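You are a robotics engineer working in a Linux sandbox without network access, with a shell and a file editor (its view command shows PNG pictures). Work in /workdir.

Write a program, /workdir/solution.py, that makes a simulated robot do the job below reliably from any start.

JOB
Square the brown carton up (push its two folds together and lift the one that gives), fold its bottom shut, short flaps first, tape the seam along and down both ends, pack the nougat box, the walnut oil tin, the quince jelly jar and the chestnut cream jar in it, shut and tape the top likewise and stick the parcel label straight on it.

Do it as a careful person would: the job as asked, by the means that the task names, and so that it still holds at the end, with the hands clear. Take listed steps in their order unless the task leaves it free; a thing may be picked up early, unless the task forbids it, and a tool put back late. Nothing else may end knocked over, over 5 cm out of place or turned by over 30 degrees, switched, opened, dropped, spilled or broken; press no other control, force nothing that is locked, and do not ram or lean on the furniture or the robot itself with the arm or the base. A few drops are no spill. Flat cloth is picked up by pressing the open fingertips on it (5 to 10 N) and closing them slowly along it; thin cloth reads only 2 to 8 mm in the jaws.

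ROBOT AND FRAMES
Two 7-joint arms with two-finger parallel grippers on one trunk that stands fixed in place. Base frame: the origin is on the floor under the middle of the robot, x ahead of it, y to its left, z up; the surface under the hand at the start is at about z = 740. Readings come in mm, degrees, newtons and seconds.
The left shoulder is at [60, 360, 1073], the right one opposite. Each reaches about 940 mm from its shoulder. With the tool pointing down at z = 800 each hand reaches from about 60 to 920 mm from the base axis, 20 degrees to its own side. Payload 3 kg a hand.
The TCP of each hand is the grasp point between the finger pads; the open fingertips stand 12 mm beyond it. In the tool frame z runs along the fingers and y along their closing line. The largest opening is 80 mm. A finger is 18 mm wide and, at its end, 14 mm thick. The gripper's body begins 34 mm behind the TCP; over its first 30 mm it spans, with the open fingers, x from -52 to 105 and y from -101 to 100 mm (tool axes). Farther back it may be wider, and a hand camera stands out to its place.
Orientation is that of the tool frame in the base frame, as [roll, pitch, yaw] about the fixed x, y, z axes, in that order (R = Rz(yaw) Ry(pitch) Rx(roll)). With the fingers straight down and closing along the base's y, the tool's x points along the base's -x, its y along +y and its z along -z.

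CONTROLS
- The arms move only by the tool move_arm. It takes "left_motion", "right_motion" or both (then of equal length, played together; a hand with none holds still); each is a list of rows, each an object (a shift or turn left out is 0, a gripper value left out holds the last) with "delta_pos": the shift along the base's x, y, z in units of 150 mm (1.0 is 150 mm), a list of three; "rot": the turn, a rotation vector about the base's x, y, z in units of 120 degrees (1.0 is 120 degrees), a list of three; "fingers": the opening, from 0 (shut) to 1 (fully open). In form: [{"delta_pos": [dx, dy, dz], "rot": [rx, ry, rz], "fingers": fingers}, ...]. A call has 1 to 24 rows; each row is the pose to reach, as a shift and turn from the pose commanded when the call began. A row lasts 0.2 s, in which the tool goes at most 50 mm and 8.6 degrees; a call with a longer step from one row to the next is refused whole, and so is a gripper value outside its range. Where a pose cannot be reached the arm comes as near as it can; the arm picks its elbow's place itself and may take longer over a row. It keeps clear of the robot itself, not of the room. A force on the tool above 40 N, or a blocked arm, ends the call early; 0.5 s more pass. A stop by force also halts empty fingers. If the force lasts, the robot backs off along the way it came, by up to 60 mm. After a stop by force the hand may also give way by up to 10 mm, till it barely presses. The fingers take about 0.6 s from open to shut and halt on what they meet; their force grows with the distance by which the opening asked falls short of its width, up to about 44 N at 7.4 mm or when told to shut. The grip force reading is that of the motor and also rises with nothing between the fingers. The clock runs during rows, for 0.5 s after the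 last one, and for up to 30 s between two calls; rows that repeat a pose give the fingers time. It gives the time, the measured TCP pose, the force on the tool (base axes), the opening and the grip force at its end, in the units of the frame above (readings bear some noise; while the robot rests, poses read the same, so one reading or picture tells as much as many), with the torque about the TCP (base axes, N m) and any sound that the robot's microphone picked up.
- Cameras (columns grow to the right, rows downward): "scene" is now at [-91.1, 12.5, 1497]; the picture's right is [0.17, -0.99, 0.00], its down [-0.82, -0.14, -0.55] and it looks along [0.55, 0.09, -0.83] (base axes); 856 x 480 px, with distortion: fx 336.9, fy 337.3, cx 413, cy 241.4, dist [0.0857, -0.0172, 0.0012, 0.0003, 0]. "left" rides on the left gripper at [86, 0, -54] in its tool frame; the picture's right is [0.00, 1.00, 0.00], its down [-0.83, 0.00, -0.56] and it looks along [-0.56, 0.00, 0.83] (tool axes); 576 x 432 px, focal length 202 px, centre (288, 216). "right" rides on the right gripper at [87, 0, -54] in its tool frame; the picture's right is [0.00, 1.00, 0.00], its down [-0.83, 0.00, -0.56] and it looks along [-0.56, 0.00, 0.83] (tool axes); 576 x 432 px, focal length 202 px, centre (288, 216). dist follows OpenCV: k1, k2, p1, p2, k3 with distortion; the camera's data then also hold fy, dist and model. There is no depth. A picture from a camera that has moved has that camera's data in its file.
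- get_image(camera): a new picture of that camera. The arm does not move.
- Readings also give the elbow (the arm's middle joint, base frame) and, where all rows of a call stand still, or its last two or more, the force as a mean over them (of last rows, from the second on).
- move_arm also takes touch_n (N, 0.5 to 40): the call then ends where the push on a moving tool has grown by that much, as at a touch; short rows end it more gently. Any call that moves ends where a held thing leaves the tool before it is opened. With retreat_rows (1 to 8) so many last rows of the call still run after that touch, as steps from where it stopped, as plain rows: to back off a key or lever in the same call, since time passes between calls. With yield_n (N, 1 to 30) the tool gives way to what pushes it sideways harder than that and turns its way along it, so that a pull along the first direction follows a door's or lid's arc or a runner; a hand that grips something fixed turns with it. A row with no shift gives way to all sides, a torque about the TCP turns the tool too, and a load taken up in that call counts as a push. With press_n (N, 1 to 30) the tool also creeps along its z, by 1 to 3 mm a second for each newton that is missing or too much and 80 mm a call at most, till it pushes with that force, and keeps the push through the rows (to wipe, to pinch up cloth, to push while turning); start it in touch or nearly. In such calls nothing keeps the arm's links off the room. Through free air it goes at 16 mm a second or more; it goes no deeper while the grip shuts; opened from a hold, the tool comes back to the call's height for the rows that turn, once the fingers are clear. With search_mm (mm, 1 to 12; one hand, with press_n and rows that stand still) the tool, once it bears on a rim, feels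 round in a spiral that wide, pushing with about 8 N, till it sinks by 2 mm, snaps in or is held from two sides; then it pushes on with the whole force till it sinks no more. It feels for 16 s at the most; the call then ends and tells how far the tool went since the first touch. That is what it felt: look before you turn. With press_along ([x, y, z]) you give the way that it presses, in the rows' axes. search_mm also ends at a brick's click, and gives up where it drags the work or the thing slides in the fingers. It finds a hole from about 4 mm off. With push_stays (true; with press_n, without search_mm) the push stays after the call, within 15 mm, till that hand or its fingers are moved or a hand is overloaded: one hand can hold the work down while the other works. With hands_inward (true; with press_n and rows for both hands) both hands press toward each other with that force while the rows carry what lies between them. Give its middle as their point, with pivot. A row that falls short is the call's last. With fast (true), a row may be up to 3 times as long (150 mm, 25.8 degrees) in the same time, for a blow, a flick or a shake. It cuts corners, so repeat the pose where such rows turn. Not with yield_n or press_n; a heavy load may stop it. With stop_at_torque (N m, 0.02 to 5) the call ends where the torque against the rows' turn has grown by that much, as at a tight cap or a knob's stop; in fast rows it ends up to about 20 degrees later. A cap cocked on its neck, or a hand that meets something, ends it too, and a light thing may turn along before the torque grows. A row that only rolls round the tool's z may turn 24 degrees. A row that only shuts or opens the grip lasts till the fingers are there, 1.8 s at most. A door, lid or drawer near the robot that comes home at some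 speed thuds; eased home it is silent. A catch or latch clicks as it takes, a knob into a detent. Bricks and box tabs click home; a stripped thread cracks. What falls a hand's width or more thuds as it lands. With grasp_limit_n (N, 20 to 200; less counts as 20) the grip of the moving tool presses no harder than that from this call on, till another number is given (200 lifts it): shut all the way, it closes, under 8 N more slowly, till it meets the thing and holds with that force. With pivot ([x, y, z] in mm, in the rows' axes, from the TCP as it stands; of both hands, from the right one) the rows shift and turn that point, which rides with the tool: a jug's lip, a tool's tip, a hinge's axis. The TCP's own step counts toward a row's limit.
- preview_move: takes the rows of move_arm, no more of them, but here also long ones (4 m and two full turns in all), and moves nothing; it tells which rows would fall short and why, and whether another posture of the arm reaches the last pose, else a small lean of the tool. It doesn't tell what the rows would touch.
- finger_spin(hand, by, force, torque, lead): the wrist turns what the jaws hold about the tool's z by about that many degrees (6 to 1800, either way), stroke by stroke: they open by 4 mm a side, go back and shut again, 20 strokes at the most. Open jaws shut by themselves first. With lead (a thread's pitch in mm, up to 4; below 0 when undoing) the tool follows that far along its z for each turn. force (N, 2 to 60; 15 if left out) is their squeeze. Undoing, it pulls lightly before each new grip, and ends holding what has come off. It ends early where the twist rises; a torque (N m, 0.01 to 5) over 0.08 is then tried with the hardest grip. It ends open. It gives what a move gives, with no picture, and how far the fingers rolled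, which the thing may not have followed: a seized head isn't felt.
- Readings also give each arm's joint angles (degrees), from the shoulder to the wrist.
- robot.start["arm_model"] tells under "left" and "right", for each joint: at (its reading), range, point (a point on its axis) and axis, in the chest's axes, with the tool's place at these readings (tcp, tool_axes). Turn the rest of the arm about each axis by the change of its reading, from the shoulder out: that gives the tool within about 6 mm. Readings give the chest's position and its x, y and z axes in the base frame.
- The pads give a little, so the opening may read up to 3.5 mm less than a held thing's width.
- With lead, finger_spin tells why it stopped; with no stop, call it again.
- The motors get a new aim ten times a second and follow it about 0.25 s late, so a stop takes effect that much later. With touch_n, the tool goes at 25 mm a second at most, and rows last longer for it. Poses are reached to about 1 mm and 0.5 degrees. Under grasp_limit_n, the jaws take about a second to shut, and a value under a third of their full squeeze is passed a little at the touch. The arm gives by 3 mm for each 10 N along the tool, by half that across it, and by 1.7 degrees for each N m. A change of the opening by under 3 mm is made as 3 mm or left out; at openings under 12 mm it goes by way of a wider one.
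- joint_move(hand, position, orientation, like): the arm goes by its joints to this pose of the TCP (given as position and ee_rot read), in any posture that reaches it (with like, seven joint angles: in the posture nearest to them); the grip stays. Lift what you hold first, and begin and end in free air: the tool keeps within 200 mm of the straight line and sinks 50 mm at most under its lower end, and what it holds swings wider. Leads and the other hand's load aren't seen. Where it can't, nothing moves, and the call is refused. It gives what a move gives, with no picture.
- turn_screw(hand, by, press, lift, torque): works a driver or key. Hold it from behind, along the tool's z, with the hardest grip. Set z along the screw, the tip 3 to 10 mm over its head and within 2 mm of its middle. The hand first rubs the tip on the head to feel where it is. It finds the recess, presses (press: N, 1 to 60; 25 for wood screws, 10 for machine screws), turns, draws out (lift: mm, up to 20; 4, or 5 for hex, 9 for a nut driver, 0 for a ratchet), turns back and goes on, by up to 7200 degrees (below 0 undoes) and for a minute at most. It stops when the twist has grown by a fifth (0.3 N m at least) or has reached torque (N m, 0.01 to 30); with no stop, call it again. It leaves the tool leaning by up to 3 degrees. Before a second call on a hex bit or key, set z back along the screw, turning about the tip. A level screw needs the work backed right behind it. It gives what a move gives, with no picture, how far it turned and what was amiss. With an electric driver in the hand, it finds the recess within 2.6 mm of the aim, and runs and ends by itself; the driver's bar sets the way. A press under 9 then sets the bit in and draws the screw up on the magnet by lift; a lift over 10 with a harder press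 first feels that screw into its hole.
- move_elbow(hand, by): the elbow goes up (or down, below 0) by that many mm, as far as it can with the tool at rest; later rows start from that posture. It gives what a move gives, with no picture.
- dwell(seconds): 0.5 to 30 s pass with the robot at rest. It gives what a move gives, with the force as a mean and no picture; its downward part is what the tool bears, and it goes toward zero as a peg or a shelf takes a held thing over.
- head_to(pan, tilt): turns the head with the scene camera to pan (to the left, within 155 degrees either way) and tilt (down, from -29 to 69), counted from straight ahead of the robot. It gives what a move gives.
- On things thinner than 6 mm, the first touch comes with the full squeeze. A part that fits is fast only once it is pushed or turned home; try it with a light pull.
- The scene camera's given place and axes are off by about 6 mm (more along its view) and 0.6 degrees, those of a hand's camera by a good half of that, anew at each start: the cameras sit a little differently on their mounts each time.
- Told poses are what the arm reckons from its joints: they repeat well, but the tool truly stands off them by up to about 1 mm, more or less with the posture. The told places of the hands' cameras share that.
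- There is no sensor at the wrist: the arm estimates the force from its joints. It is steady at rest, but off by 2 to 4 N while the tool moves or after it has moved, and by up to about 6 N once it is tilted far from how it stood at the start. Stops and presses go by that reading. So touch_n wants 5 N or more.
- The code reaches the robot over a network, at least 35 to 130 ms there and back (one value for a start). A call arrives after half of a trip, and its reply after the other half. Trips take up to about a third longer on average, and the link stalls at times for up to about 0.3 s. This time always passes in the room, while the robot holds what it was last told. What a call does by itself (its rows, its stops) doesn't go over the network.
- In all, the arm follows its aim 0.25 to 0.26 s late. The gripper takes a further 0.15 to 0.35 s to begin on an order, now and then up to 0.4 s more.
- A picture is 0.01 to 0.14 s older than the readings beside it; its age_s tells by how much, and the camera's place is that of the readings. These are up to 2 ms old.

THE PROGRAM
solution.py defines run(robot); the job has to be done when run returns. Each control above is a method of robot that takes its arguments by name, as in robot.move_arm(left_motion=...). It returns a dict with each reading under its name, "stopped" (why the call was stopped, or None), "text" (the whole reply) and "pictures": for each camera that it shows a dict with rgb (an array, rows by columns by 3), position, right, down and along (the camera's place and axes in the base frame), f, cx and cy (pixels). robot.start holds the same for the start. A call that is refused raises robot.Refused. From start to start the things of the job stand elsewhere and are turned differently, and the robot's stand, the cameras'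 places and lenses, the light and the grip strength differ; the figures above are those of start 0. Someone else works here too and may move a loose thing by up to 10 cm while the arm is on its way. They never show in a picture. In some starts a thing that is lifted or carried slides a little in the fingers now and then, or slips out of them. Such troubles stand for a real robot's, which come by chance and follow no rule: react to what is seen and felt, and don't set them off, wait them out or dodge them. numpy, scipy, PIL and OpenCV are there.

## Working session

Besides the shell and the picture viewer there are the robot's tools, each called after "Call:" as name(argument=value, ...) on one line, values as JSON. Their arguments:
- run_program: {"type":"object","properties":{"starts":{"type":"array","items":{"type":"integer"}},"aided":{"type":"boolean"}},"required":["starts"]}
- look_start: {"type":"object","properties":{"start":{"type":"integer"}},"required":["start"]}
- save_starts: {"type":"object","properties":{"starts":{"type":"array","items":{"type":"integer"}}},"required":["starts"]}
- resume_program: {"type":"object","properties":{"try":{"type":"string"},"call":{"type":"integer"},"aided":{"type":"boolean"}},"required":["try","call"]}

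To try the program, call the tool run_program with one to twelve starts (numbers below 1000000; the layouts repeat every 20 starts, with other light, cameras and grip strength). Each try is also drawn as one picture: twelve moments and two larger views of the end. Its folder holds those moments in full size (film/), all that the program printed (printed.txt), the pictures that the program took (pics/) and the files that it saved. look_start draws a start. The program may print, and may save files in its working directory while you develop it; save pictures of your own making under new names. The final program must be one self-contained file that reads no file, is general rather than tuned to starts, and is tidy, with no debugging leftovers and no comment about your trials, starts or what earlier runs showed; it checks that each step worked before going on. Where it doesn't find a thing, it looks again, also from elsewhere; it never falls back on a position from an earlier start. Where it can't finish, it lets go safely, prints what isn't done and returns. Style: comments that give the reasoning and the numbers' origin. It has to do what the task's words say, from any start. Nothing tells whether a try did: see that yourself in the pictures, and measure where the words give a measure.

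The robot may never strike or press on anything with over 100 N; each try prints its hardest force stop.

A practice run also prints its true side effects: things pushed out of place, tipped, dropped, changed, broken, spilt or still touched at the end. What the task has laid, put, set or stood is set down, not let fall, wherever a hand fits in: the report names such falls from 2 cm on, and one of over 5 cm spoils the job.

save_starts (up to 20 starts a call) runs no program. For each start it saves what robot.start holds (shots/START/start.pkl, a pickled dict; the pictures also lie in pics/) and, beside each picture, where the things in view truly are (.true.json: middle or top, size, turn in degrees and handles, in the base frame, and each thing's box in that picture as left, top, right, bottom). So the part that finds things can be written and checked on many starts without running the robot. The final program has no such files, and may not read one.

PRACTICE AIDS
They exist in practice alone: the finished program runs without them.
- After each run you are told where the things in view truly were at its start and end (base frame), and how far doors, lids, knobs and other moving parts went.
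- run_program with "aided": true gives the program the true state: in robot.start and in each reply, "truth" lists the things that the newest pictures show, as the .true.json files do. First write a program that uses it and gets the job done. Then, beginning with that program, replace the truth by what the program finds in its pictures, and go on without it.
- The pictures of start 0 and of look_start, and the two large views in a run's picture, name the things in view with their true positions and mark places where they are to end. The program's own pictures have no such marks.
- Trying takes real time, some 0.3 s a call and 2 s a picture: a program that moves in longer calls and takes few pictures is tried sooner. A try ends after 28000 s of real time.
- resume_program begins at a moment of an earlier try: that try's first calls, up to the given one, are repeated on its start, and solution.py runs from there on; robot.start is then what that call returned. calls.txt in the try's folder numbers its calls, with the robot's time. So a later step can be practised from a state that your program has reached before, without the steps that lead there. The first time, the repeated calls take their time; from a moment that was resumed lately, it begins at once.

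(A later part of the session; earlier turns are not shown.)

```bash
cd /workdir; ls dev src; cat src/a_motion.py
```

```text
dev:
aid.py
arm.py
dry.py
e1.py
e10.py
e10b.py
e11.py
e12.py
e13.py
e14.py
e15.py
e16.py
e17.py
e18.py
e1b.py
e2.py
e3.py
e4.py
e5.py
e6.py
e7.py
e8.py
e9.py
f1.py
f2.py
f3.py
f4.py
f5.py
f6.py
f7.py
f8.py
g0.py
geo.py
h1.py
h2.py
h3.py
h4.py
h5.py
h6.py
h7.py
h8.py
k1.py
kin.py
lay.py
lg
lg2
lib0.py
m.py
mk
rs
show

src:
a_motion.py
import cv2
import numpy as np
from scipy.spatial.transform import Rotation

X, Y, Z = np.eye(3)
HANDS = ('left', 'right')
TABLE = 740.0                    # height of the table top
CLEAR = 1130.0                   # a hand travels at this height: over the open carton (995) and the leaflet (1005)


LEAST_EASE = -5


class Trouble(Exception):
    """A step did not go as planned."""


# ---------------------------------------------------------------------------------------------------- geometry
# A pose is a pair (position in mm, rotation matrix) in the base frame.

def vec(*values):
    return np.array(values, float)


def unit(v):
    return np.asarray(v, float) / np.linalg.norm(v)


def turn(axis, degrees):
    return Rotation.from_rotvec(unit(axis) * np.radians(degrees)).as_matrix()


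def sind(degrees):
    return np.sin(np.radians(degrees))


def cosd(degrees):
    return np.cos(np.radians(degrees))


def frame(z, x):
    """The rotation with this z axis whose x axis is as near to x as can be."""
    z = unit(z)
    x = unit(x - z * (x @ z))
    return np.column_stack([x, np.cross(z, x), z])


def leaning(camera, towards=X, degrees=0):
    """Fingers down with the camera on the given side, then the wrist tipped towards a direction."""
    return turn(np.cross(Z, towards), degrees) @ frame(-Z, camera)


def place(point, R, spot=(0, 0, 12)):
    """The pose that puts a spot of the hand (tool axes; by default the fingertips' end) on a point."""
    return point - R @ vec(*spot), R


def shifted(pose, by):
    return pose[0] + by, pose[1]


def at_height(pose, z):
    return vec(*pose[0][:2], z), pose[1]


def between(a, b, share):
    twist = Rotation.from_matrix(b[1] @ a[1].T).as_rotvec()
    return a[0] + share * (b[0] - a[0]), Rotation.from_rotvec(share * twist).as_matrix() @ a[1]


def subdivide(starts, ways, step, swing):
    """Cuts the hands' ways (equally long lists of poses) into rows of at most step mm and swing degrees."""
    rows, last = {hand: [] for hand in ways}, dict(starts)
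    for poses in zip(*ways.values()):
        count = 1
        for hand, pose in zip(ways, poses):
            angle = np.degrees(Rotation.from_matrix(pose[1] @ last[hand][1].T).magnitude())
            count = max(count, np.linalg.norm(pose[0] - last[hand][0]) / step, angle / swing)
        count = int(np.ceil(count))
        for hand, pose in zip(ways, poses):
            rows[hand] += [between(last[hand], pose, k / count) for k in range(1, count + 1)]
            last[hand] = pose
    return rows


# ------------------------------------------------------------------------------------------------------ motion

class Arm:
    """Kinematics of one arm, for many postures at once."""

    # Balls along the links, as (joint whose point starts the link, joint that ends it, radius); 7 is the TCP.
    LINKS = ((0, 2, 70), (3, 4, 62), (4, 6, 55), (6, 7, 45))

    def __init__(self, start, hand):
        model, chest = start['arm_model'][hand], vec(*start['chest position'])
        self.at, self.limits = np.radians(model['at']), np.radians(model['range'])
        self.points, self.tcp = np.array(model['point']) + chest, np.array(model['tcp']) + chest
        self.axes = np.array([unit(axis) for axis in model['axis']])
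        self.tool = np.array(model['tool_axes']).T
        self.side = 1 if hand == 'left' else -1

    def forward(self, q):
        """Joint points followed by the TCP, joint axes and tool rotation for each posture."""
        R, t = np.tile(np.eye(3), (len(q), 1, 1)), np.zeros((len(q), 3))
        points, axes = [], []
        for i in range(7):
            points.append(R @ self.points[i] + t)
            axes.append(R @ self.axes[i])
            R = R @ Rotation.from_rotvec((q[:, i] - self.at[i])[:, None] * self.axes[i]).as_matrix()
            t = points[-1] - R @ self.points[i]
        return np.stack(points + [R @ self.tcp + t], 1), np.stack(axes, 1), R @ self.tool

    def solve(self, q, pose, rounds):
        """Least joint motion to a pose, which is how the arm itself follows rows. Gives the miss in mm too."""
        for _ in range(rounds + 1):
            points, axes, tool = self.forward(q)
            twist = Rotation.from_matrix(pose[1] @ tool.transpose(0, 2, 1)).as_rotvec()
            error = np.c_[(pose[0] - points[:, 7]) / 300, twist]
            J = np.concatenate([np.cross(axes, points[:, 7:] - points[:, :7]) / 300, axes], 2)
            step = (J @ np.linalg.solve(J.transpose(0, 2, 1) @ J + 1e-4 * np.eye(6), error[..., None]))[..., 0]
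            step *= np.minimum(1, 0.4 / (np.abs(step).max(1, keepdims=True) + 1e-9))
            q = np.clip(q + step, *self.limits.T)
        return q, 300 * np.linalg.norm(error, axis=1)

    def balls(self, q):
        """Centres and radii of balls that cover the links and the hand's body."""
        points, _, tool = self.forward(q)
        centres = [points[:, a] + s * (points[:, b] - points[:, a]) * (0.65 if b == 7 else 1)
                   for a, b, _ in self.LINKS for s in (0, 0.25, 0.5, 0.75, 1)]
        centres += [points[:, 7] + tool @ vec(0, y, -65) for y in (-70, -35, 35, 70)]
        return np.stack(centres, 1), np.r_[np.repeat([r for _, _, r in self.LINKS], 5), [34] * 4]

    def ease(self, q, other):
        """How comfortable postures are, in degrees from the nearest joint limit; 3 mm of room count as one."""
        margin = np.degrees(np.minimum(q - self.limits[:, 0], self.limits[:, 1] - q))
        margin[:, 3] += 8                                   # the elbow moves little near its limits
        centres, radii = self.balls(q)
        base = self.points[0]
        column = np.linalg.norm(centres[:, 8:] - np.minimum(base, base + Z * (centres[:, 8:, 2:] - base[2])), axis=2)
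        room = [(column - radii[8:] - 75).min(1),           # own base
                (centres[:, :9, 2] - radii[:9]).min(1) - 930,      # elbow and forearm over the carton
                (centres[:, 9:15, 2] - radii[9:15]).min(1) - 760]  # wrist over the goods
        if other is not None:
            gaps = np.linalg.norm(centres[:, :, None] - other[0], axis=3) - radii[:, None] - other[1]
            room.append(gaps[:, :19].min((1, 2)) + 15)
        return np.minimum(margin.min(1), np.min(room, 0) / 3)

    def follow(self, q, rows, others):
        """The least ease of each start posture along the rows, and the postures on the way."""
        worst, trail = np.full(len(q), np.inf), []
        for pose, other in zip(rows, others):
            before = q
            q, miss = self.solve(q, pose, 2)
            jump = np.degrees(np.abs(q - before).max(1)) * bool(trail)      # large near a singular posture
            worst = np.minimum.reduce([worst, self.ease(q, other), 40 - 20 * miss, 55 - jump])
            trail.append(q)
        return worst, np.stack(trail, 1)

    def postures(self, pose, now):
        """Many different postures that reach a pose."""
        seeds = np.random.default_rng(0).uniform(*self.limits.T, (300, 7))
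        seeds[:, :3] *= (0.6, 0.7, 0.7)                     # the arm stays turned to the front, elbow on top
        q, miss = self.solve(np.vstack([now, seeds]), pose, 30)
        q = q[miss < 0.5]
        return q[np.unique(np.round(q / 0.2), axis=0, return_index=True)[1]]


class Rig:
    """Both arms, moved by absolute poses."""

    def __init__(self, robot):
        self.robot, self.reply = robot, robot.start
        self.arms = {hand: Arm(robot.start, hand) for hand in HANDS}
        self.aim = {hand: self.pose(hand) for hand in HANDS}          # rows count from the commanded pose

    def pose(self, hand):
        angles = self.reply[hand + '_ee_rot']
        return vec(*self.reply[hand + '_position']), Rotation.from_euler('xyz', angles, degrees=True).as_matrix()

    def force(self, hand):
        return vec(*self.reply[hand + '_ft_force'])

    def width(self, hand):
        return self.reply[hand + '_gripper_width']

    def joints(self, hand):
        return np.radians([self.reply[hand + '_joint angles']])

    def move(self, step=45, swing=8, fingers=None, **given):
        """Moves one or both hands through poses (left=, right=: a pose or a list); step is in mm per 0.2 s.

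        Further arguments go to move_arm. Gives True if touch_n ended the move; any other stop is Trouble.
        """
        ways = {hand: given.pop(hand) for hand in HANDS if hand in given}
        ways = {hand: way if isinstance(way, list) else [way] for hand, way in ways.items()}
        rows = subdivide(self.aim, ways, step, swing)
        for first in range(0, len(rows[next(iter(rows))]), 24):
            motion = {}
            for hand, poses in rows.items():
                p0, R0 = self.aim[hand]
                opening = {} if fingers is None else {'fingers': fingers / 80}
                motion[hand + '_motion'] = [
                    {'delta_pos': list((p - p0) / 150),
                     'rot': list(Rotation.from_matrix(R @ R0.T).as_rotvec(degrees=True) / 120), **opening}
                    for p, R in poses[first:first + 24]]
            self.reply = self.robot.move_arm(**motion, **given)
            stop = self.reply['stopped'] or next((line for line in self.reply['text'].split('\n')
                                                  if 'out of reach' in line), None)
            for hand, poses in rows.items():
                self.aim[hand] = self.pose(hand) if stop else poses[first:first + 24][-1]
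            if stop and 'touch_n' in given and 'changed' in stop:
                return True
            if stop:
                raise Trouble(stop)
        return False

    def grip(self, hand, opening, **options):
        self.reply = self.robot.move_arm(**{hand + '_motion': [{'fingers': opening / 80}]}, **options)
        return self.width(hand)

    def rise(self, *hands):
        """Straight up to the travelling height."""
        ways = {hand: at_height(self.aim[hand], CLEAR) for hand in hands if self.aim[hand][0][2] < CLEAR - 1}
        if ways:
            self.move(**ways)

    def plan(self, hand, way, other):
        """The best posture at a way's first pose for following all of it: (ease, posture, postures on the way)."""
        arm, now = self.arms[hand], self.joints(hand)
        q = arm.postures(way[0], now)
        if not len(q):
            return -np.inf, None, None
        ease, trail = arm.follow(q, way, other)
        awkward = np.abs(q[:, 2]) + np.abs(q[:, 4]) / 2      # the elbow or wrist is turned out to the side
        best = np.argmax(np.minimum(ease, 20) - 4 * awkward - np.abs(q - now).sum(1) / 2)
        return ease[best], q[best], trail[best]

    def prepare(self, fingers=None, **ways):
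        """Brings the hands over the start of their ways, in postures from which the whole ways can be followed."""
        self.rise(*ways)
        starts = {hand: at_height(way[0], max(CLEAR, way[0][0][2])) for hand, way in ways.items()}
        rows = subdivide(starts, {hand: [starts[hand]] + way for hand, way in ways.items()}, 60, 12)
        chosen, trails = {}, {}
        for hand in sorted(ways, reverse=True):             # the right arm is the more cramped: it chooses first
            partner = HANDS[hand == 'left']
            if partner in ways and partner not in trails:
                other = [None] * len(rows[hand])
            else:
                centres, radii = self.arms[partner].balls(trails.get(partner, self.joints(partner)))
                other = [(centres[min(k, len(centres) - 1)], radii) for k in range(len(rows[hand]))]
            ease, chosen[hand], trails[hand] = self.plan(hand, rows[hand], other)
            note('plan', hand, round(ease), None if chosen[hand] is None else np.degrees(chosen[hand]).round())
            if ease < LEAST_EASE:
                raise Trouble(f'the {hand} arm has no posture for this step')
        for hand in ways:
            self.swing_to(hand, starts[hand], chosen[hand])
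        if fingers is not None:
            self.move(fingers=fingers, **starts)

    def swing_to(self, hand, pose, q):
        """By the joints to a posture."""
        angles = Rotation.from_matrix(pose[1]).as_euler('xyz', degrees=True)
        self.reply = self.robot.joint_move(hand=hand, position=list(pose[0]), orientation=list(angles),
                                           like=list(np.degrees(q)))
        note('swing', hand, np.round(self.reply[hand + '_joint angles']), self.reply['stopped'])
        self.aim[hand] = pose
        if self.reply['stopped']:
            self.aim[hand] = self.pose(hand)
            raise Trouble(self.reply['stopped'])

    def picture(self, camera):
        self.seen = self.robot.get_image(camera=camera)
        return self.seen['pictures'][camera]
```

```bash
cd /workdir; cat dev/aid.py dev/g0.py; cat dev/mk dev/rs dev/show dev/lay.py
```

```text
# ---- development aids
import pickle, time, traceback, warnings, base64
warnings.filterwarnings('ignore')
np.set_printoptions(precision=1,suppress=True,linewidth=160)
LOG=open('log.txt','w')
def note(*a):
    print(*a,file=LOG); LOG.flush()
def truth(rep):
    t=rep.get('truth') or []
    if isinstance(t,dict): t=t['things']
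    return {x['name']:x for x in t}
def th(b):
    T=truth(b.reply)
    for n in('left','right'):
        if 'brown carton %s wall'%n in T: return T['brown carton %s wall'%n]['now']
    return 180-T['brown carton back wall']['now'] if 'brown carton back wall' in T else -1
def flaps(b):
    T=truth(b.reply); return ' / '.join(' '.join('%s%.0f'%(s[0],T['brown carton %s %s flap'%(s,end)]['now']) for s in('left','right','front','back') if 'brown carton %s %s flap'%(s,end) in T) for end in('bottom','top'))
def true_box(b):
    T=truth(b.reply); g=lambda n:T.get('brown carton '+n)
    l,r,k,f=g('left wall'),g('right wall'),g('back wall'),T.get('brown carton')
    if f and k: return (vec(*f['centre'])+k['centre'])/2
    if l and r: return (vec(*l['centre'])+r['centre'])/2
def tr(b,tag=''):
    f=truth(b.reply).get('brown carton'); l=b.reply
    snd=[k for k in l['text'].split('\n') if 'ound' in k or 'hear' in k]
    note('%s #%d th%.0f'%(tag,getattr(b.robot,'n',0),th(b)),flaps(b),true_box(b),(f['yaw'],f['tilt']) if f else '','L',b.force('left').round(),'R',b.force('right').round(),*snd)
class Counted:
    def __init__(s,r,n=0): s.r=r; s.n=n; s.start=r.start; s.Refused=r.Refused
    def __getattr__(s,k):
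        def f(**kw):
            out=getattr(s.r,k)(**kw); s.n+=1; return out
        return f
def look(cam,target,up=-X):
    Rt=frame(target-cam,up)@frame(vec(-.5626,0,.8268),X).T
    return cam-Rt@vec(86,0,-54),Rt
RESUME=None
def boot(robot,n=0):
    """a Rig, restored from an embedded checkpoint if there is one"""
    if RESUME:
        ck=pickle.loads(base64.b64decode(RESUME)); r=Counted(robot,ck['n']); r.start={**ck['start'],**robot.start}
        b=Rig(r); b.aim=ck['aim']; b.reply={**ck['reply'],**robot.start}; b.S=ck['S']; return b
    b=Rig(Counted(robot,n)); b.S={}; return b
def check(b,name):
    slim=lambda r:{k:v for k,v in r.items() if k!='pictures'}
    pickle.dump(dict(n=b.robot.n,start=slim(b.robot.start),aim=b.aim,reply=slim(b.reply),S=b.S),open('ck_%s.pkl'%name,'wb'))
    note('== checkpoint',name,b.robot.n)
def explain(b,hand,way,other=None,top=3):
    arm=b.arms[hand]; rows=subdivide({hand:way[0]},{hand:way},60,12)[hand]
    q=arm.postures(way[0],b.joints(hand))
    if not len(q): note('plan: unreachable start'); return
    e,trail=arm.follow(q,rows,[other]*len(rows))
    for i in np.argsort(-e)[:top]:
        miss=np.linalg.norm(arm.forward(trail[i])[0][:,7]-np.array([r[0] for r in rows]),axis=1)
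        es=np.minimum(arm.ease(trail[i],other),40-20*miss); k=np.argmin(es)
        note('plan?',hand,round(e[i]),'first',np.degrees(trail[i][0]).round(),'worst row %d/%d'%(k,len(rows)),round(es[k]),np.degrees(trail[i][k]).round(),rows[k][0],rows[k][1][:,2])
KNOWN={}
def walls(b):
    """true centre, direction left->right wall, direction front->back wall"""
    KNOWN.update(truth(b.reply)); g=lambda n:vec(*KNOWN['brown carton'+n]['centre'])
    return (g(' left wall')+g(' right wall'))/2,unit(g(' right wall')-g(' left wall')),unit(g(' back wall')-g(''))
def tip(R,opening=0,towards=-Z):
    """the fingertips' spot that sticks out most in a direction"""
    d=R.T@towards; return vec(9*np.sign(d[0])*(abs(d[0])>.05),(14+opening/2)*np.sign(d[1])*(abs(d[1])>.05),12)
def edge(H,n,a,k): return H+n*(-76*sind(a)+3.5*cosd(a))+Z*(76*cosd(a)+3.5*sind(a)-k)
GRIP=vec(-35,-17,3); ROLLER=vec(141.5,-49.5,0); TG=turn(Y,-25)@frame(-Z,X)
def gunpose(roller,travel,psi):
    w=np.cross(-Z,-travel); G=turn(np.cross(Z,travel),psi)@np.column_stack([-Z,-travel,w])
    return roller+G@(GRIP-ROLLER),G@TG
def gl(b,tag):
    T=truth(b.reply); g=T.get('red tape gun'); tr(b,tag)
    p,R=b.pose('right'); G=R@TG.T
    note('       gun',g and G.T@(vec(*g['centre'])-p)+GRIP,g and G.T@(vec(*g['handles'][0])-p)+GRIP,'T',np.round(b.reply['right_ft_torque'],2)*10,[n for n in T if 'tape' in n and 'gun' not in n])
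#!/bin/bash
cd /workdir; cat "$@" > solution.py; python3 -m py_compile solution.py
#!/usr/bin/env python3
# rs TRYNUM NAME files... : builds solution.py resuming from a checkpoint
import sys,glob,pickle,base64,os
os.chdir('/workdir')
d=glob.glob('runs/%03d_*'%int(sys.argv[1]))[0]
raw=open(f'{d}/ck_{sys.argv[2]}.pkl','rb').read()
s=''.join(open(f).read() for f in sys.argv[3:])+'\nRESUME=%r\n'%base64.b64encode(raw)
open('solution.py','w').write(s); compile(s,'solution.py','exec')
import pickletools
n=None; prev=None
for op,arg,pos in pickletools.genops(raw):
    if prev=='n' and isinstance(arg,int): n=arg; break
    if isinstance(arg,str): prev=arg
print(os.path.basename(d),'call',n)
#!/bin/bash
# show cols scale : last run's log + montage of its pictures (without the resumed start's)
cd /workdir; d=$(ls -d runs/* | tail -1); cat $d/log.txt; [ -n "$1" ] && python3 dev/m.py a $1 $2 $(ls $d/pics/*.png | tail -${3:-20})
true
import json,numpy as np,pickle,sys
sys.path.insert(0,'/workdir/dev')
def T(s):
    out={}
    for c in ('left','right','scene'):
        d=json.load(open(f'/workdir/shots/{s}/pics/000_{c}.true.json')); t=d['things'] if isinstance(d,dict) else d
        out.update({x['name']:x for x in t})
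    return out
if __name__=='__main__':
  for s in range(20):
    t=T(s); f=lambda n:('%4d %4d %4d'%(*t[n]['centre'][:2],t[n]['yaw'])) if n in t else ' '*14
    g=min(t[n]['centre'][1]-(60 if 'feeder' in n else 30) for n in t if any(k in n for k in('jar','tin','nougat','feeder')))
    print('%2d'%s,'C',f('brown carton'),'| gun',f('red tape gun'),'| leaf',f('leaflet'),'| feed',f('label feeder'),'| nou',f('nougat box'),'| gy %d'%g)
```

```bash
cd /workdir; for f in e2 e17 f4 f5 f7 h1 h2 h3 h5 h6 h8; do echo "#### $f"; cat dev/$f.py; done
```

```text
#### e2
def run(robot):
    b=Bot(robot)
    g=truth(robot.start)['red tape gun']; log(g)
    hp=np.array(g['handles'][0]); 
    Rg=rot(Z,g['yaw'])@DOWN
    b.go(right=(hp+Z*150,Rg)); b.pic('right')
    b.go(right=(hp,Rg),step=20); tr(b,'at')
    b.pic('right')
    b.last=robot.move_arm(right_motion=[{'fingers':0}]); tr(b,'shut')
    b.go(right=(hp+Z*60,Rg),step=10); tr(b,'lift'); log(b.last['right_ft_torque'],truth(b.last).get('red tape gun'))
    b.pic('right')
    b.go(right=(hp+Z*60-Y*190+X*60,Rg),step=20)
    b.go(right=(hp+Z*2-Y*190+X*60,Rg),step=10); tr(b,'set')
    b.last=robot.move_arm(right_motion=[{'fingers':1}])
    b.go(right=(hp+Z*150-Y*190+X*60,Rg))
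    b.go(right=(A(485,-200,900),DOWN))
    b.go(right=(A(485,-200,775),DOWN))
    b.go(right=(A(485,-200,750),DOWN),step=3,touch_n=6); tr(b,'touch')
    p=b.cmd['right'][0]-Z*2
    b.go(right=(p,DOWN)); tr(b,'press')
    b.go(right=(p-Y*110,DOWN),step=10); tr(b,'drag')
    b.go(right=(p-Y*110+Z*200,DOWN)); tr(b,'up')
    b.pic('scene');tr(b,'pic',b.img)
#### e17
def run(robot):
    b=Bot(robot)
    c=A(484,-222,742);u=rot(Z,-89)@X; v=np.cross(Z,u)
    B=c+110*u; B[2]=743.5
    L=c-110*u; L[2]=740
    I=np.interp; W=45
    def right(t,k=None,gap=None):
        a=np.radians(t); tau=I(t,[10,30,110,150],[20,25,25,10]); ta=np.radians(tau)
        if k is None: k=0
        if gap is None: gap=I(t,[68,80,95,130],[1,-7,-5,-3])
        Cu,Cz=150*np.cos(a),150*np.sin(a); oz=Cz+3.5+gap-W*np.sin(ta)
        E=[(Cu+3.5*np.sin(a),Cz-3.5*np.cos(a)),(Cu,Cz+3.5)]
        ou=max([eu-(ez-oz)*np.tan(ta) for eu,ez in E if ez>oz]+[Cu+(oz-Cz)/np.tan(a)+3.5/np.sin(a)]*int(oz<E[0][1] and t>30))
        R=rot(v,tau)@frame(-Z,-v)
        side=np.sign(R[:,1]@u)
        return B+u*(ou-k)+Z*oz-R@A(0,side*W/2,12),R
    def left(t,k=None):
        if k is None: k=I(t,[6,10,14,20,30,50],[11,8,5,3,1,-1])
        lean=I(t,[30,70,82],[0,27,37]); R=rot(-v,lean)@frame(-Z,-u)
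        return L+u*k+Z*(1+max(18*np.sin(np.radians(lean)),10+(lean-30)*1.9))-R@A(-9,0,12),R
    up=lambda P,d:(P[0]+d,P[1])
    def side(t,k=None):
        a=np.radians(t); d=u*np.cos(a)+Z*np.sin(a); n=u*np.sin(a)-Z*np.cos(a)
        if k is None: k=I(t,[6,10,14,20,30,40],[11,8,5,3,1,0])
        R=rot(v,-3)@frame(-Z,u)
        return B+d*150+3.5*n-u*k-R@A(-9,0,I(t,[2,6],[8.5,6])),R
    def left0(t,k=None):
        if k is None: k=I(t,[6,10,14,20,30,50],[11,8,5,3,1,0])
        return left(0,k)
    b.cmd['right']=right(110)
    def arc(a,z,gap):
        n=int(abs(z-a)/2)+1
        b.play({'right':[right(t,0,gap) for t in np.linspace(a,z,n+1)[1:]]})
    arc(110,131,-2.5); b.last=robot.dwell(seconds=25); o=['top %.1f'%th(b)]
    arc(131,80,-3.5); o.append('%.1f'%th(b))
    for g in (-1,1,4):
        b.go(right=right(80,0,g),step=1); o.append('%.1f'%th(b))
    for d in (2,4,6,8,11,14):
        b.go(right=right(80-d,0,4),step=1.5); o.append('%.1f'%th(b))
    tr(b,' '.join(o))
    b.go(right=up(right(66),u*20+Z*80),step=8)
    b.pic('scene'); b.last=b.img
    c,uu,w,t=carton(b); log(c,uu,w,t)
    c0=c+Z*12
    S=lambda c,az,k:dict(left=squeeze(c,u,-1,az,k),right=squeeze(c,u,1,az,k))
    U=lambda D,d:{h:up(P,d) for h,P in D.items()}
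    b.go(**U(S(c0,30,-30),Z*150),fingers={'left':40,'right':40}); b.show()
    b.go(**S(c0,30,-30)); tr(b,'pre')
    b.go(**S(c0,30,4),step=4); tr(b,'squeezed %.1f'%th(b)); log(b.last['left_ft_force'])
    b.go(**S(c0+Z*90,30,4),step=10); tr(b,'lifted')
    b.go(**S(c0+Z*90,-60,4),turn=4); tr(b,'turned'); log(carton(b)); b.pic('scene')
    b.go(**S(A(c[0]+12,c[1],866),-60,4),step=5); tr(b,'down');log(carton(b))
    b.go(**S(A(c[0]+12,c[1],866),-60,-30),step=3); tr(b,'released');log(carton(b),flaps(b,'top'),flaps(b,'bottom'))
    b.go(**U(S(A(c[0]+12,c[1],866),-60,-60),Z*30))
    b.go(**U(S(A(c[0]+12,c[1],866),0,-150),Z*150)); b.pic('scene'); b.last=b.img; log(carton(b),flaps(b,'top'),flaps(b,'bottom')); b.show()
#### f4
def run(robot):
    b=boot(robot,69)
    if 'dry' in str(type(robot)).lower(): c=vec(486.5,-243,817); t=77
    else: c=true_box(b); t=th(b)
    u=turn(Z,-89)@X; w=np.cross(Z,u); d=u*cosd(t)+Z*sind(t)
    edge=c+w*127; edge[2]=740
    mid=c-u*111.7-w*(123-13)+d*15
    R=frame(w*cosd(22)-d*sind(22),d)
    def at(a,lift=0):
        Q=turn(u,-a); return edge+Q@(mid-edge)+Z*lift-w*205*a/90,Q@R
    pre=shifted(at(0),-R[:,2]*45)
    arc=[at(a,1*(0<a<90)) for a in np.linspace(0,90,19)]
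    b.prepare(right=[(vec(450,-600,CLEAR),leaning(-X))]); b.prepare(fingers=30,left=[pre]+arc)
    b.move(left=pre); b.move(left=arc[0],step=10); b.picture('left')
    note(b.grip('left',0)); tr(b,'pinched')
    for i in range(3,19,3):
        b.move(left=arc[i-2:i+1],swing=4); tr(b,'a%d'%(i*5))
    b.grip('left',30); tr(b,'open')
    b.move(left=shifted(arc[-1],-arc[-1][1][:,2]*50),step=10); b.rise('left'); tr(b,'up')
    check(b,'up'); b.picture('scene')
#### f5
def run(robot):
    b=boot(robot)
    c=vec(514,-247.5,866); u=turn(Z,-91)@X; v=np.cross(Z,u)
    def edge(H,n,a,k): return H+n*(-76*sind(a)+3.5*cosd(a))+Z*(76*cosd(a)+3.5*sind(a)-k)
    def play(hand,way,tag):
        b.move(**{hand:way[0]}); b.move(**{hand:way[1]},step=3); tr(b,'touch')
        for i in range(2,len(way),6):
            b.move(**{hand:way[i:i+6]},step=4); tr(b,tag+'%d'%(5*(i+4)))
    K=lambda a:np.interp(a,[0,15,30],[1.5,1.5,0])
    out=unit(-u-v); RL=leaning(out,out,30)
    way=[place(edge(c-u*75-v*75+Z*51,-v,a,k)-v*np.interp(a,[30,90],[0,22]),RL,(-9,0,12)) for a,k in [(0,-15)]+[(a,K(a)) for a in range(0,91,5)]]
    far=shifted(way[0],-u*200+Z*40)
    b.prepare(fingers=0,left=[far]+way); b.move(left=far); play('left',way,'f'); b.picture('scene'); check(b,'front')
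    b.rise('right'); tr(b,'R off')
    b.move(left=way[:6:-1],step=8); b.move(left=[way[0],far]); tr(b,'L off'); b.picture('scene')
    check(b,'three')
#### f7
def run(robot):
    b=boot(robot)
    c,u=b.S['c'],b.S['u']; v=np.cross(Z,u)
    P=lambda s,z,psi:gunpose(c+Z*(54.5+z)-u*s-v*12,-u,psi)
    b.move(left=shifted(b.aim['left'],-Z*4),step=2); tr(b,'hold')
    b.move(right=P(-135,-55,0)); b.picture('right')
    b.move(right=P(-118,-55,0),step=2,touch_n=5); gl(b,'touch')
    s=-(b.aim['right'][0]-P(0,-55,0)[0])@u; note('s',s)
    b.move(right=P(s+2,-55,0)); gl(b,'press')
    for z in (-35,-15,0):
        b.move(right=P(s+2,z,0),step=4); gl(b,'z%d'%z); note('      ',b.reply['text'].split('\n')[0][:150])
    b.picture('right')
    r=-(s+2)-113.5
    b.move(right=[P(-113.5-r*cosd(a),r*sind(a),0) for a in (30,60,90)],step=3); gl(b,'corner')
    for x in (-100,-80,-60):
        b.move(right=P(x,10,0),step=4); gl(b,'x%d'%x)
    check(b,'ontop'); b.picture('right'); b.picture('scene'); b.picture('left')
#### h1
def run(robot):
    b=boot(robot)
    c,u=b.S['c'],b.S['u']; v=np.cross(Z,u)
    p,R=b.pose('right'); G=R@TG.T; g=truth(b.reply)['red tape gun']; w0,w1=[(G.T@(vec(*x)-p)+GRIP)[2] for x in(g['centre'],g['handles'][0])]; off=w0+(w0-w1)*141.5/93; note('off',off)
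    b.S['off']=off
    P=lambda s,z,psi:gunpose(c+Z*(54.5+z)-u*s+v*off,-u,psi)
    b.move(left=shifted(b.aim['left'],-Z*5),step=2); tr(b,'hold')
    b.move(right=P(-135,-55,0))
    b.move(right=P(-119,-55,0),step=2); gl(b,'touch')
    b.move(right=P(-120,-10,0),step=5); gl(b,'up')
    b.move(right=[P(-124,5,0),P(-120,18,0),P(-105,18,0)],step=5); gl(b,'corner')
    b.move(right=P(-100,11,0),step=2); gl(b,'land')
    for x in (-80,-60,-30):
        b.move(right=P(x,11,0),step=5); gl(b,'x%d'%x)
    check(b,'mid'); b.picture('scene'); b.picture('left')
    b.move(left=shifted(b.aim['left'],Z*25-u*10),step=8); gl(b,'left off')
    b.picture('left')
    b.move(left=shifted(b.aim['left'],Z*60-u*150)); b.picture('left')
    check(b,'free')
#### h2
def run(robot):
    b=boot(robot)
    c,u,off=b.S['c'],b.S['u'],b.S['off']; v=np.cross(Z,u)
    P=lambda s,z,psi:gunpose(c+Z*(54.5+z)-u*s+v*off,-u,psi)
    b.move(left=shifted(b.aim['left'],-u*150+Z*50))
    for x in (-10,10,30,50,70,90):
        b.move(right=P(x,10,0),step=5); gl(b,'x%d'%x)
    b.picture('scene'); check(b,'x90')
    b.move(right=P(90,25,0),step=3); gl(b,'up'); b.picture('scene')
    b.move(right=P(90,50,0),step=5); gl(b,'up'); b.picture('scene')
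    b.move(right=P(90,100,0),step=10); gl(b,'up'); b.picture('scene')
#### h3
def snd(b):
    return [k for k in b.reply['text'].split('\n') if 'hear' in k]
def run(robot):
    b=boot(robot)
    c,u,off=b.S['c'],b.S['u'],b.S['off']; v=np.cross(Z,u)
    P=lambda s,z,psi,w=0:gunpose(c+Z*(54.5+z)-u*s+v*(off+w),-u,psi)
    for z in (90,95,100,105,110):
        b.move(right=P(90,z,0),step=10); note('lift',z,snd(b))
        if snd(b): break
    b.move(right=P(-105,40,0,8))
    x=-105
    for z in (15,14,13.3,12.6,12,11,10):
        b.move(right=P(x,z,0,8),step=3); s=snd(b); x+=6; b.move(right=P(x,z,0,8),step=3); s2=snd(b); b.reply=robot.dwell(seconds=.6); note('z',z,round(b.pose('right')[0][2]-b.aim['right'][0][2],1),b.force('right'),s,s2)
    check(b,'t')
    for psi in (-30,-40,-45,-50,-55,-60):
        b.move(right=P(x,10,psi,8),step=6,swing=3); note('tilt',psi,snd(b),b.force('right'))
    b.picture('scene')
    for z in (30,60,90,120): b.move(right=P(x,z,-50,8)); note('lift',z,snd(b))
    b.move(right=P(-330,120,0)); b.picture('scene')
    lk=look(c-u*60+Z*260,c,up=u); b.prepare(left=[lk]); b.move(left=lk); b.picture('left')
#### h5
def pose_now(b):
    T=truth(b.robot.get_image(camera='scene')); f=T['brown carton']; u=turn(Z,f['yaw'])@X
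    return vec(*f['centre'])+np.cross(Z,u)*76.8*(1 if f['centre'][2]>830 else -1),u
def spin(b,c,u,to,top):
    v=np.cross(Z,u)
    n=max((u,-u,v,-v),key=lambda d:-d[0]); long_=abs(n@v)>.7
    t=np.cross(n,Z); half,arm=(78.5,85) if long_ else (113.5,55)
    ways={}
    for hand,s,lean in (('left',1,25),('right',-1,10)):
        R=leaning(n*s,n*s,lean); p=c+s*(n*half+t*arm); p[2]=top-25
        p0=place(p,R,(-9,0,12)); w=[shifted(p0,n*s*20+Z*70),shifted(p0,n*s*20),p0]
        for k in range(1,7):
            Q=turn(Z,-15*k); w.append((c+(to-c)*k/6+Q@(p0[0]-c),Q@R))
        w+=[shifted(w[-1],Q@n*s*15),shifted(w[-1],Q@n*s*15+Z*70)]; ways[hand]=w
    b.prepare(fingers=0,**ways)
    for i,j,step in ((0,1,45),(1,2,20),(2,3,5),(3,6,12),(6,9,12),(9,11,20)):
        b.move(step=step,**{h:w[i:j] for h,w in ways.items()}); tr(b,'spin%d'%j)
def run(robot):
    b=boot(robot)
    to=vec(515,-247,866)
    for k in range(2):
        b.rise('left','right'); c,u=pose_now(b); note(c,u); spin(b,c,u,to,920.5)
    b.rise('left','right'); c,u=pose_now(b); note(c,u); check(b,'spun')
#### h6
def quarter(b,c,u,h0,h1,contact,K=5,g=48):
    """rolls the top away from the robot; contact: offset from the walls' centre at the start"""
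    def S(a,k,lift):
        Q=turn(u,-a); mid=vec(*c[:2],740+h0*cosd(a)+h1*sind(a)+lift); o={}
        for hand,s in (('left',-1),('right',1)):
            out=u*s; R=Q@turn(u,45 if s<0 else 30)@leaning(-X,out,g); o[hand]=place(mid+Q@contact+out*(113.5-k),R,tip(R,80,-out))
        return o
    steps=[S(0,-20,0),S(0,-3,0),S(0,K,0),S(0,K,5)]+[S(a,K,5) for a in range(10,91,10)]+[S(90,K,0),S(90,-20,0)]
    W=lambda i,j:{h:[s[h] for s in steps[i:j]] for h in HANDS}
    b.prepare(fingers=80,**W(0,99))
    for i,j,step in ((0,1,45),(1,2,8),(2,3,2),(3,4,3),(4,7,12),(7,10,12),(10,13,12),(13,14,3),(14,15,6)):
        b.move(step=step,swing=5,**W(i,j)); tr(b,'q%d'%j)
    b.rise('left','right')
def run(robot):
    b=boot(robot)
    c,u=vec(508,-247,866),turn(Z,-91)@X
    quarter(b,c,u,126,78.5,vec(0,0,0)); check(b,'lying'); b.picture('scene')
    quarter(b,c,u,78.5,54.5,-X*25+Z*20); check(b,'upright'); b.picture('scene')
#### h8
def tp(b,tag):
    T=truth(b.reply); f=T.get('brown carton'); note(tag,flaps(b).split('/')[1],f and (f['centre'],f['yaw'],f['tilt']),'L',b.force('left').round(),'R',b.force('right').round(),[k for k in b.reply['text'].split('\n') if 'hear' in k])
def run(robot):
    b=boot(robot)
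    c,u=vec(508.5,-247,740),turn(Z,-91)@X; v=np.cross(Z,u)
    RL=leaning(-v,-u,0); hold=(c-u*111.7+Z*(177-12),leaning(-v,-v,20))
    def arc(s,a,r=58):
        R=leaning(u,u,15); n=v*s
        return place(c+u*50+n*(75+r*sind(a))+Z*(105+r*cosd(a)),R,tip(R,0,n-Z))
    way=lambda s:[shifted(arc(s,-10),Z*50)]+[arc(s,a) for a in range(-10,101,10)]
    b.prepare(left=[hold],right=way(1)+way(-1)[:1]+way(-1)) if 0 else None
    b.prepare(right=[(vec(500,-500,CLEAR),leaning(u))])
    b.prepare(fingers=30,left=[hold]); b.move(left=shifted(hold,Z*40)); b.move(left=hold,step=10); b.grip('left',0); b.move(left=shifted(hold,-Z*4),step=2); tp(b,'held')
    b.prepare(fingers=0,right=[shifted(way(1)[0],u*200)]+way(1)+way(-1)[:1]+way(-1))
    for s in (1,-1):
        w=way(s); b.move(right=at_height(w[0],1000)); b.move(right=w[0]); b.move(right=w[1],step=15)
        for i in (2,5,8,11): b.move(right=w[i:i+3],step=8); tp(b,'a%d'%min(100,i*10))
        b.move(right=[w[8],w[5],w[2],w[0]],step=15); tp(b,'rest')
    b.move(right=shifted(w[0],u*200+Z*100)); b.move(left=hold,step=2); b.grip('left',30); b.rise('left','right'); tp(b,'end'); check(b,'splayed'); b.picture('scene')
```

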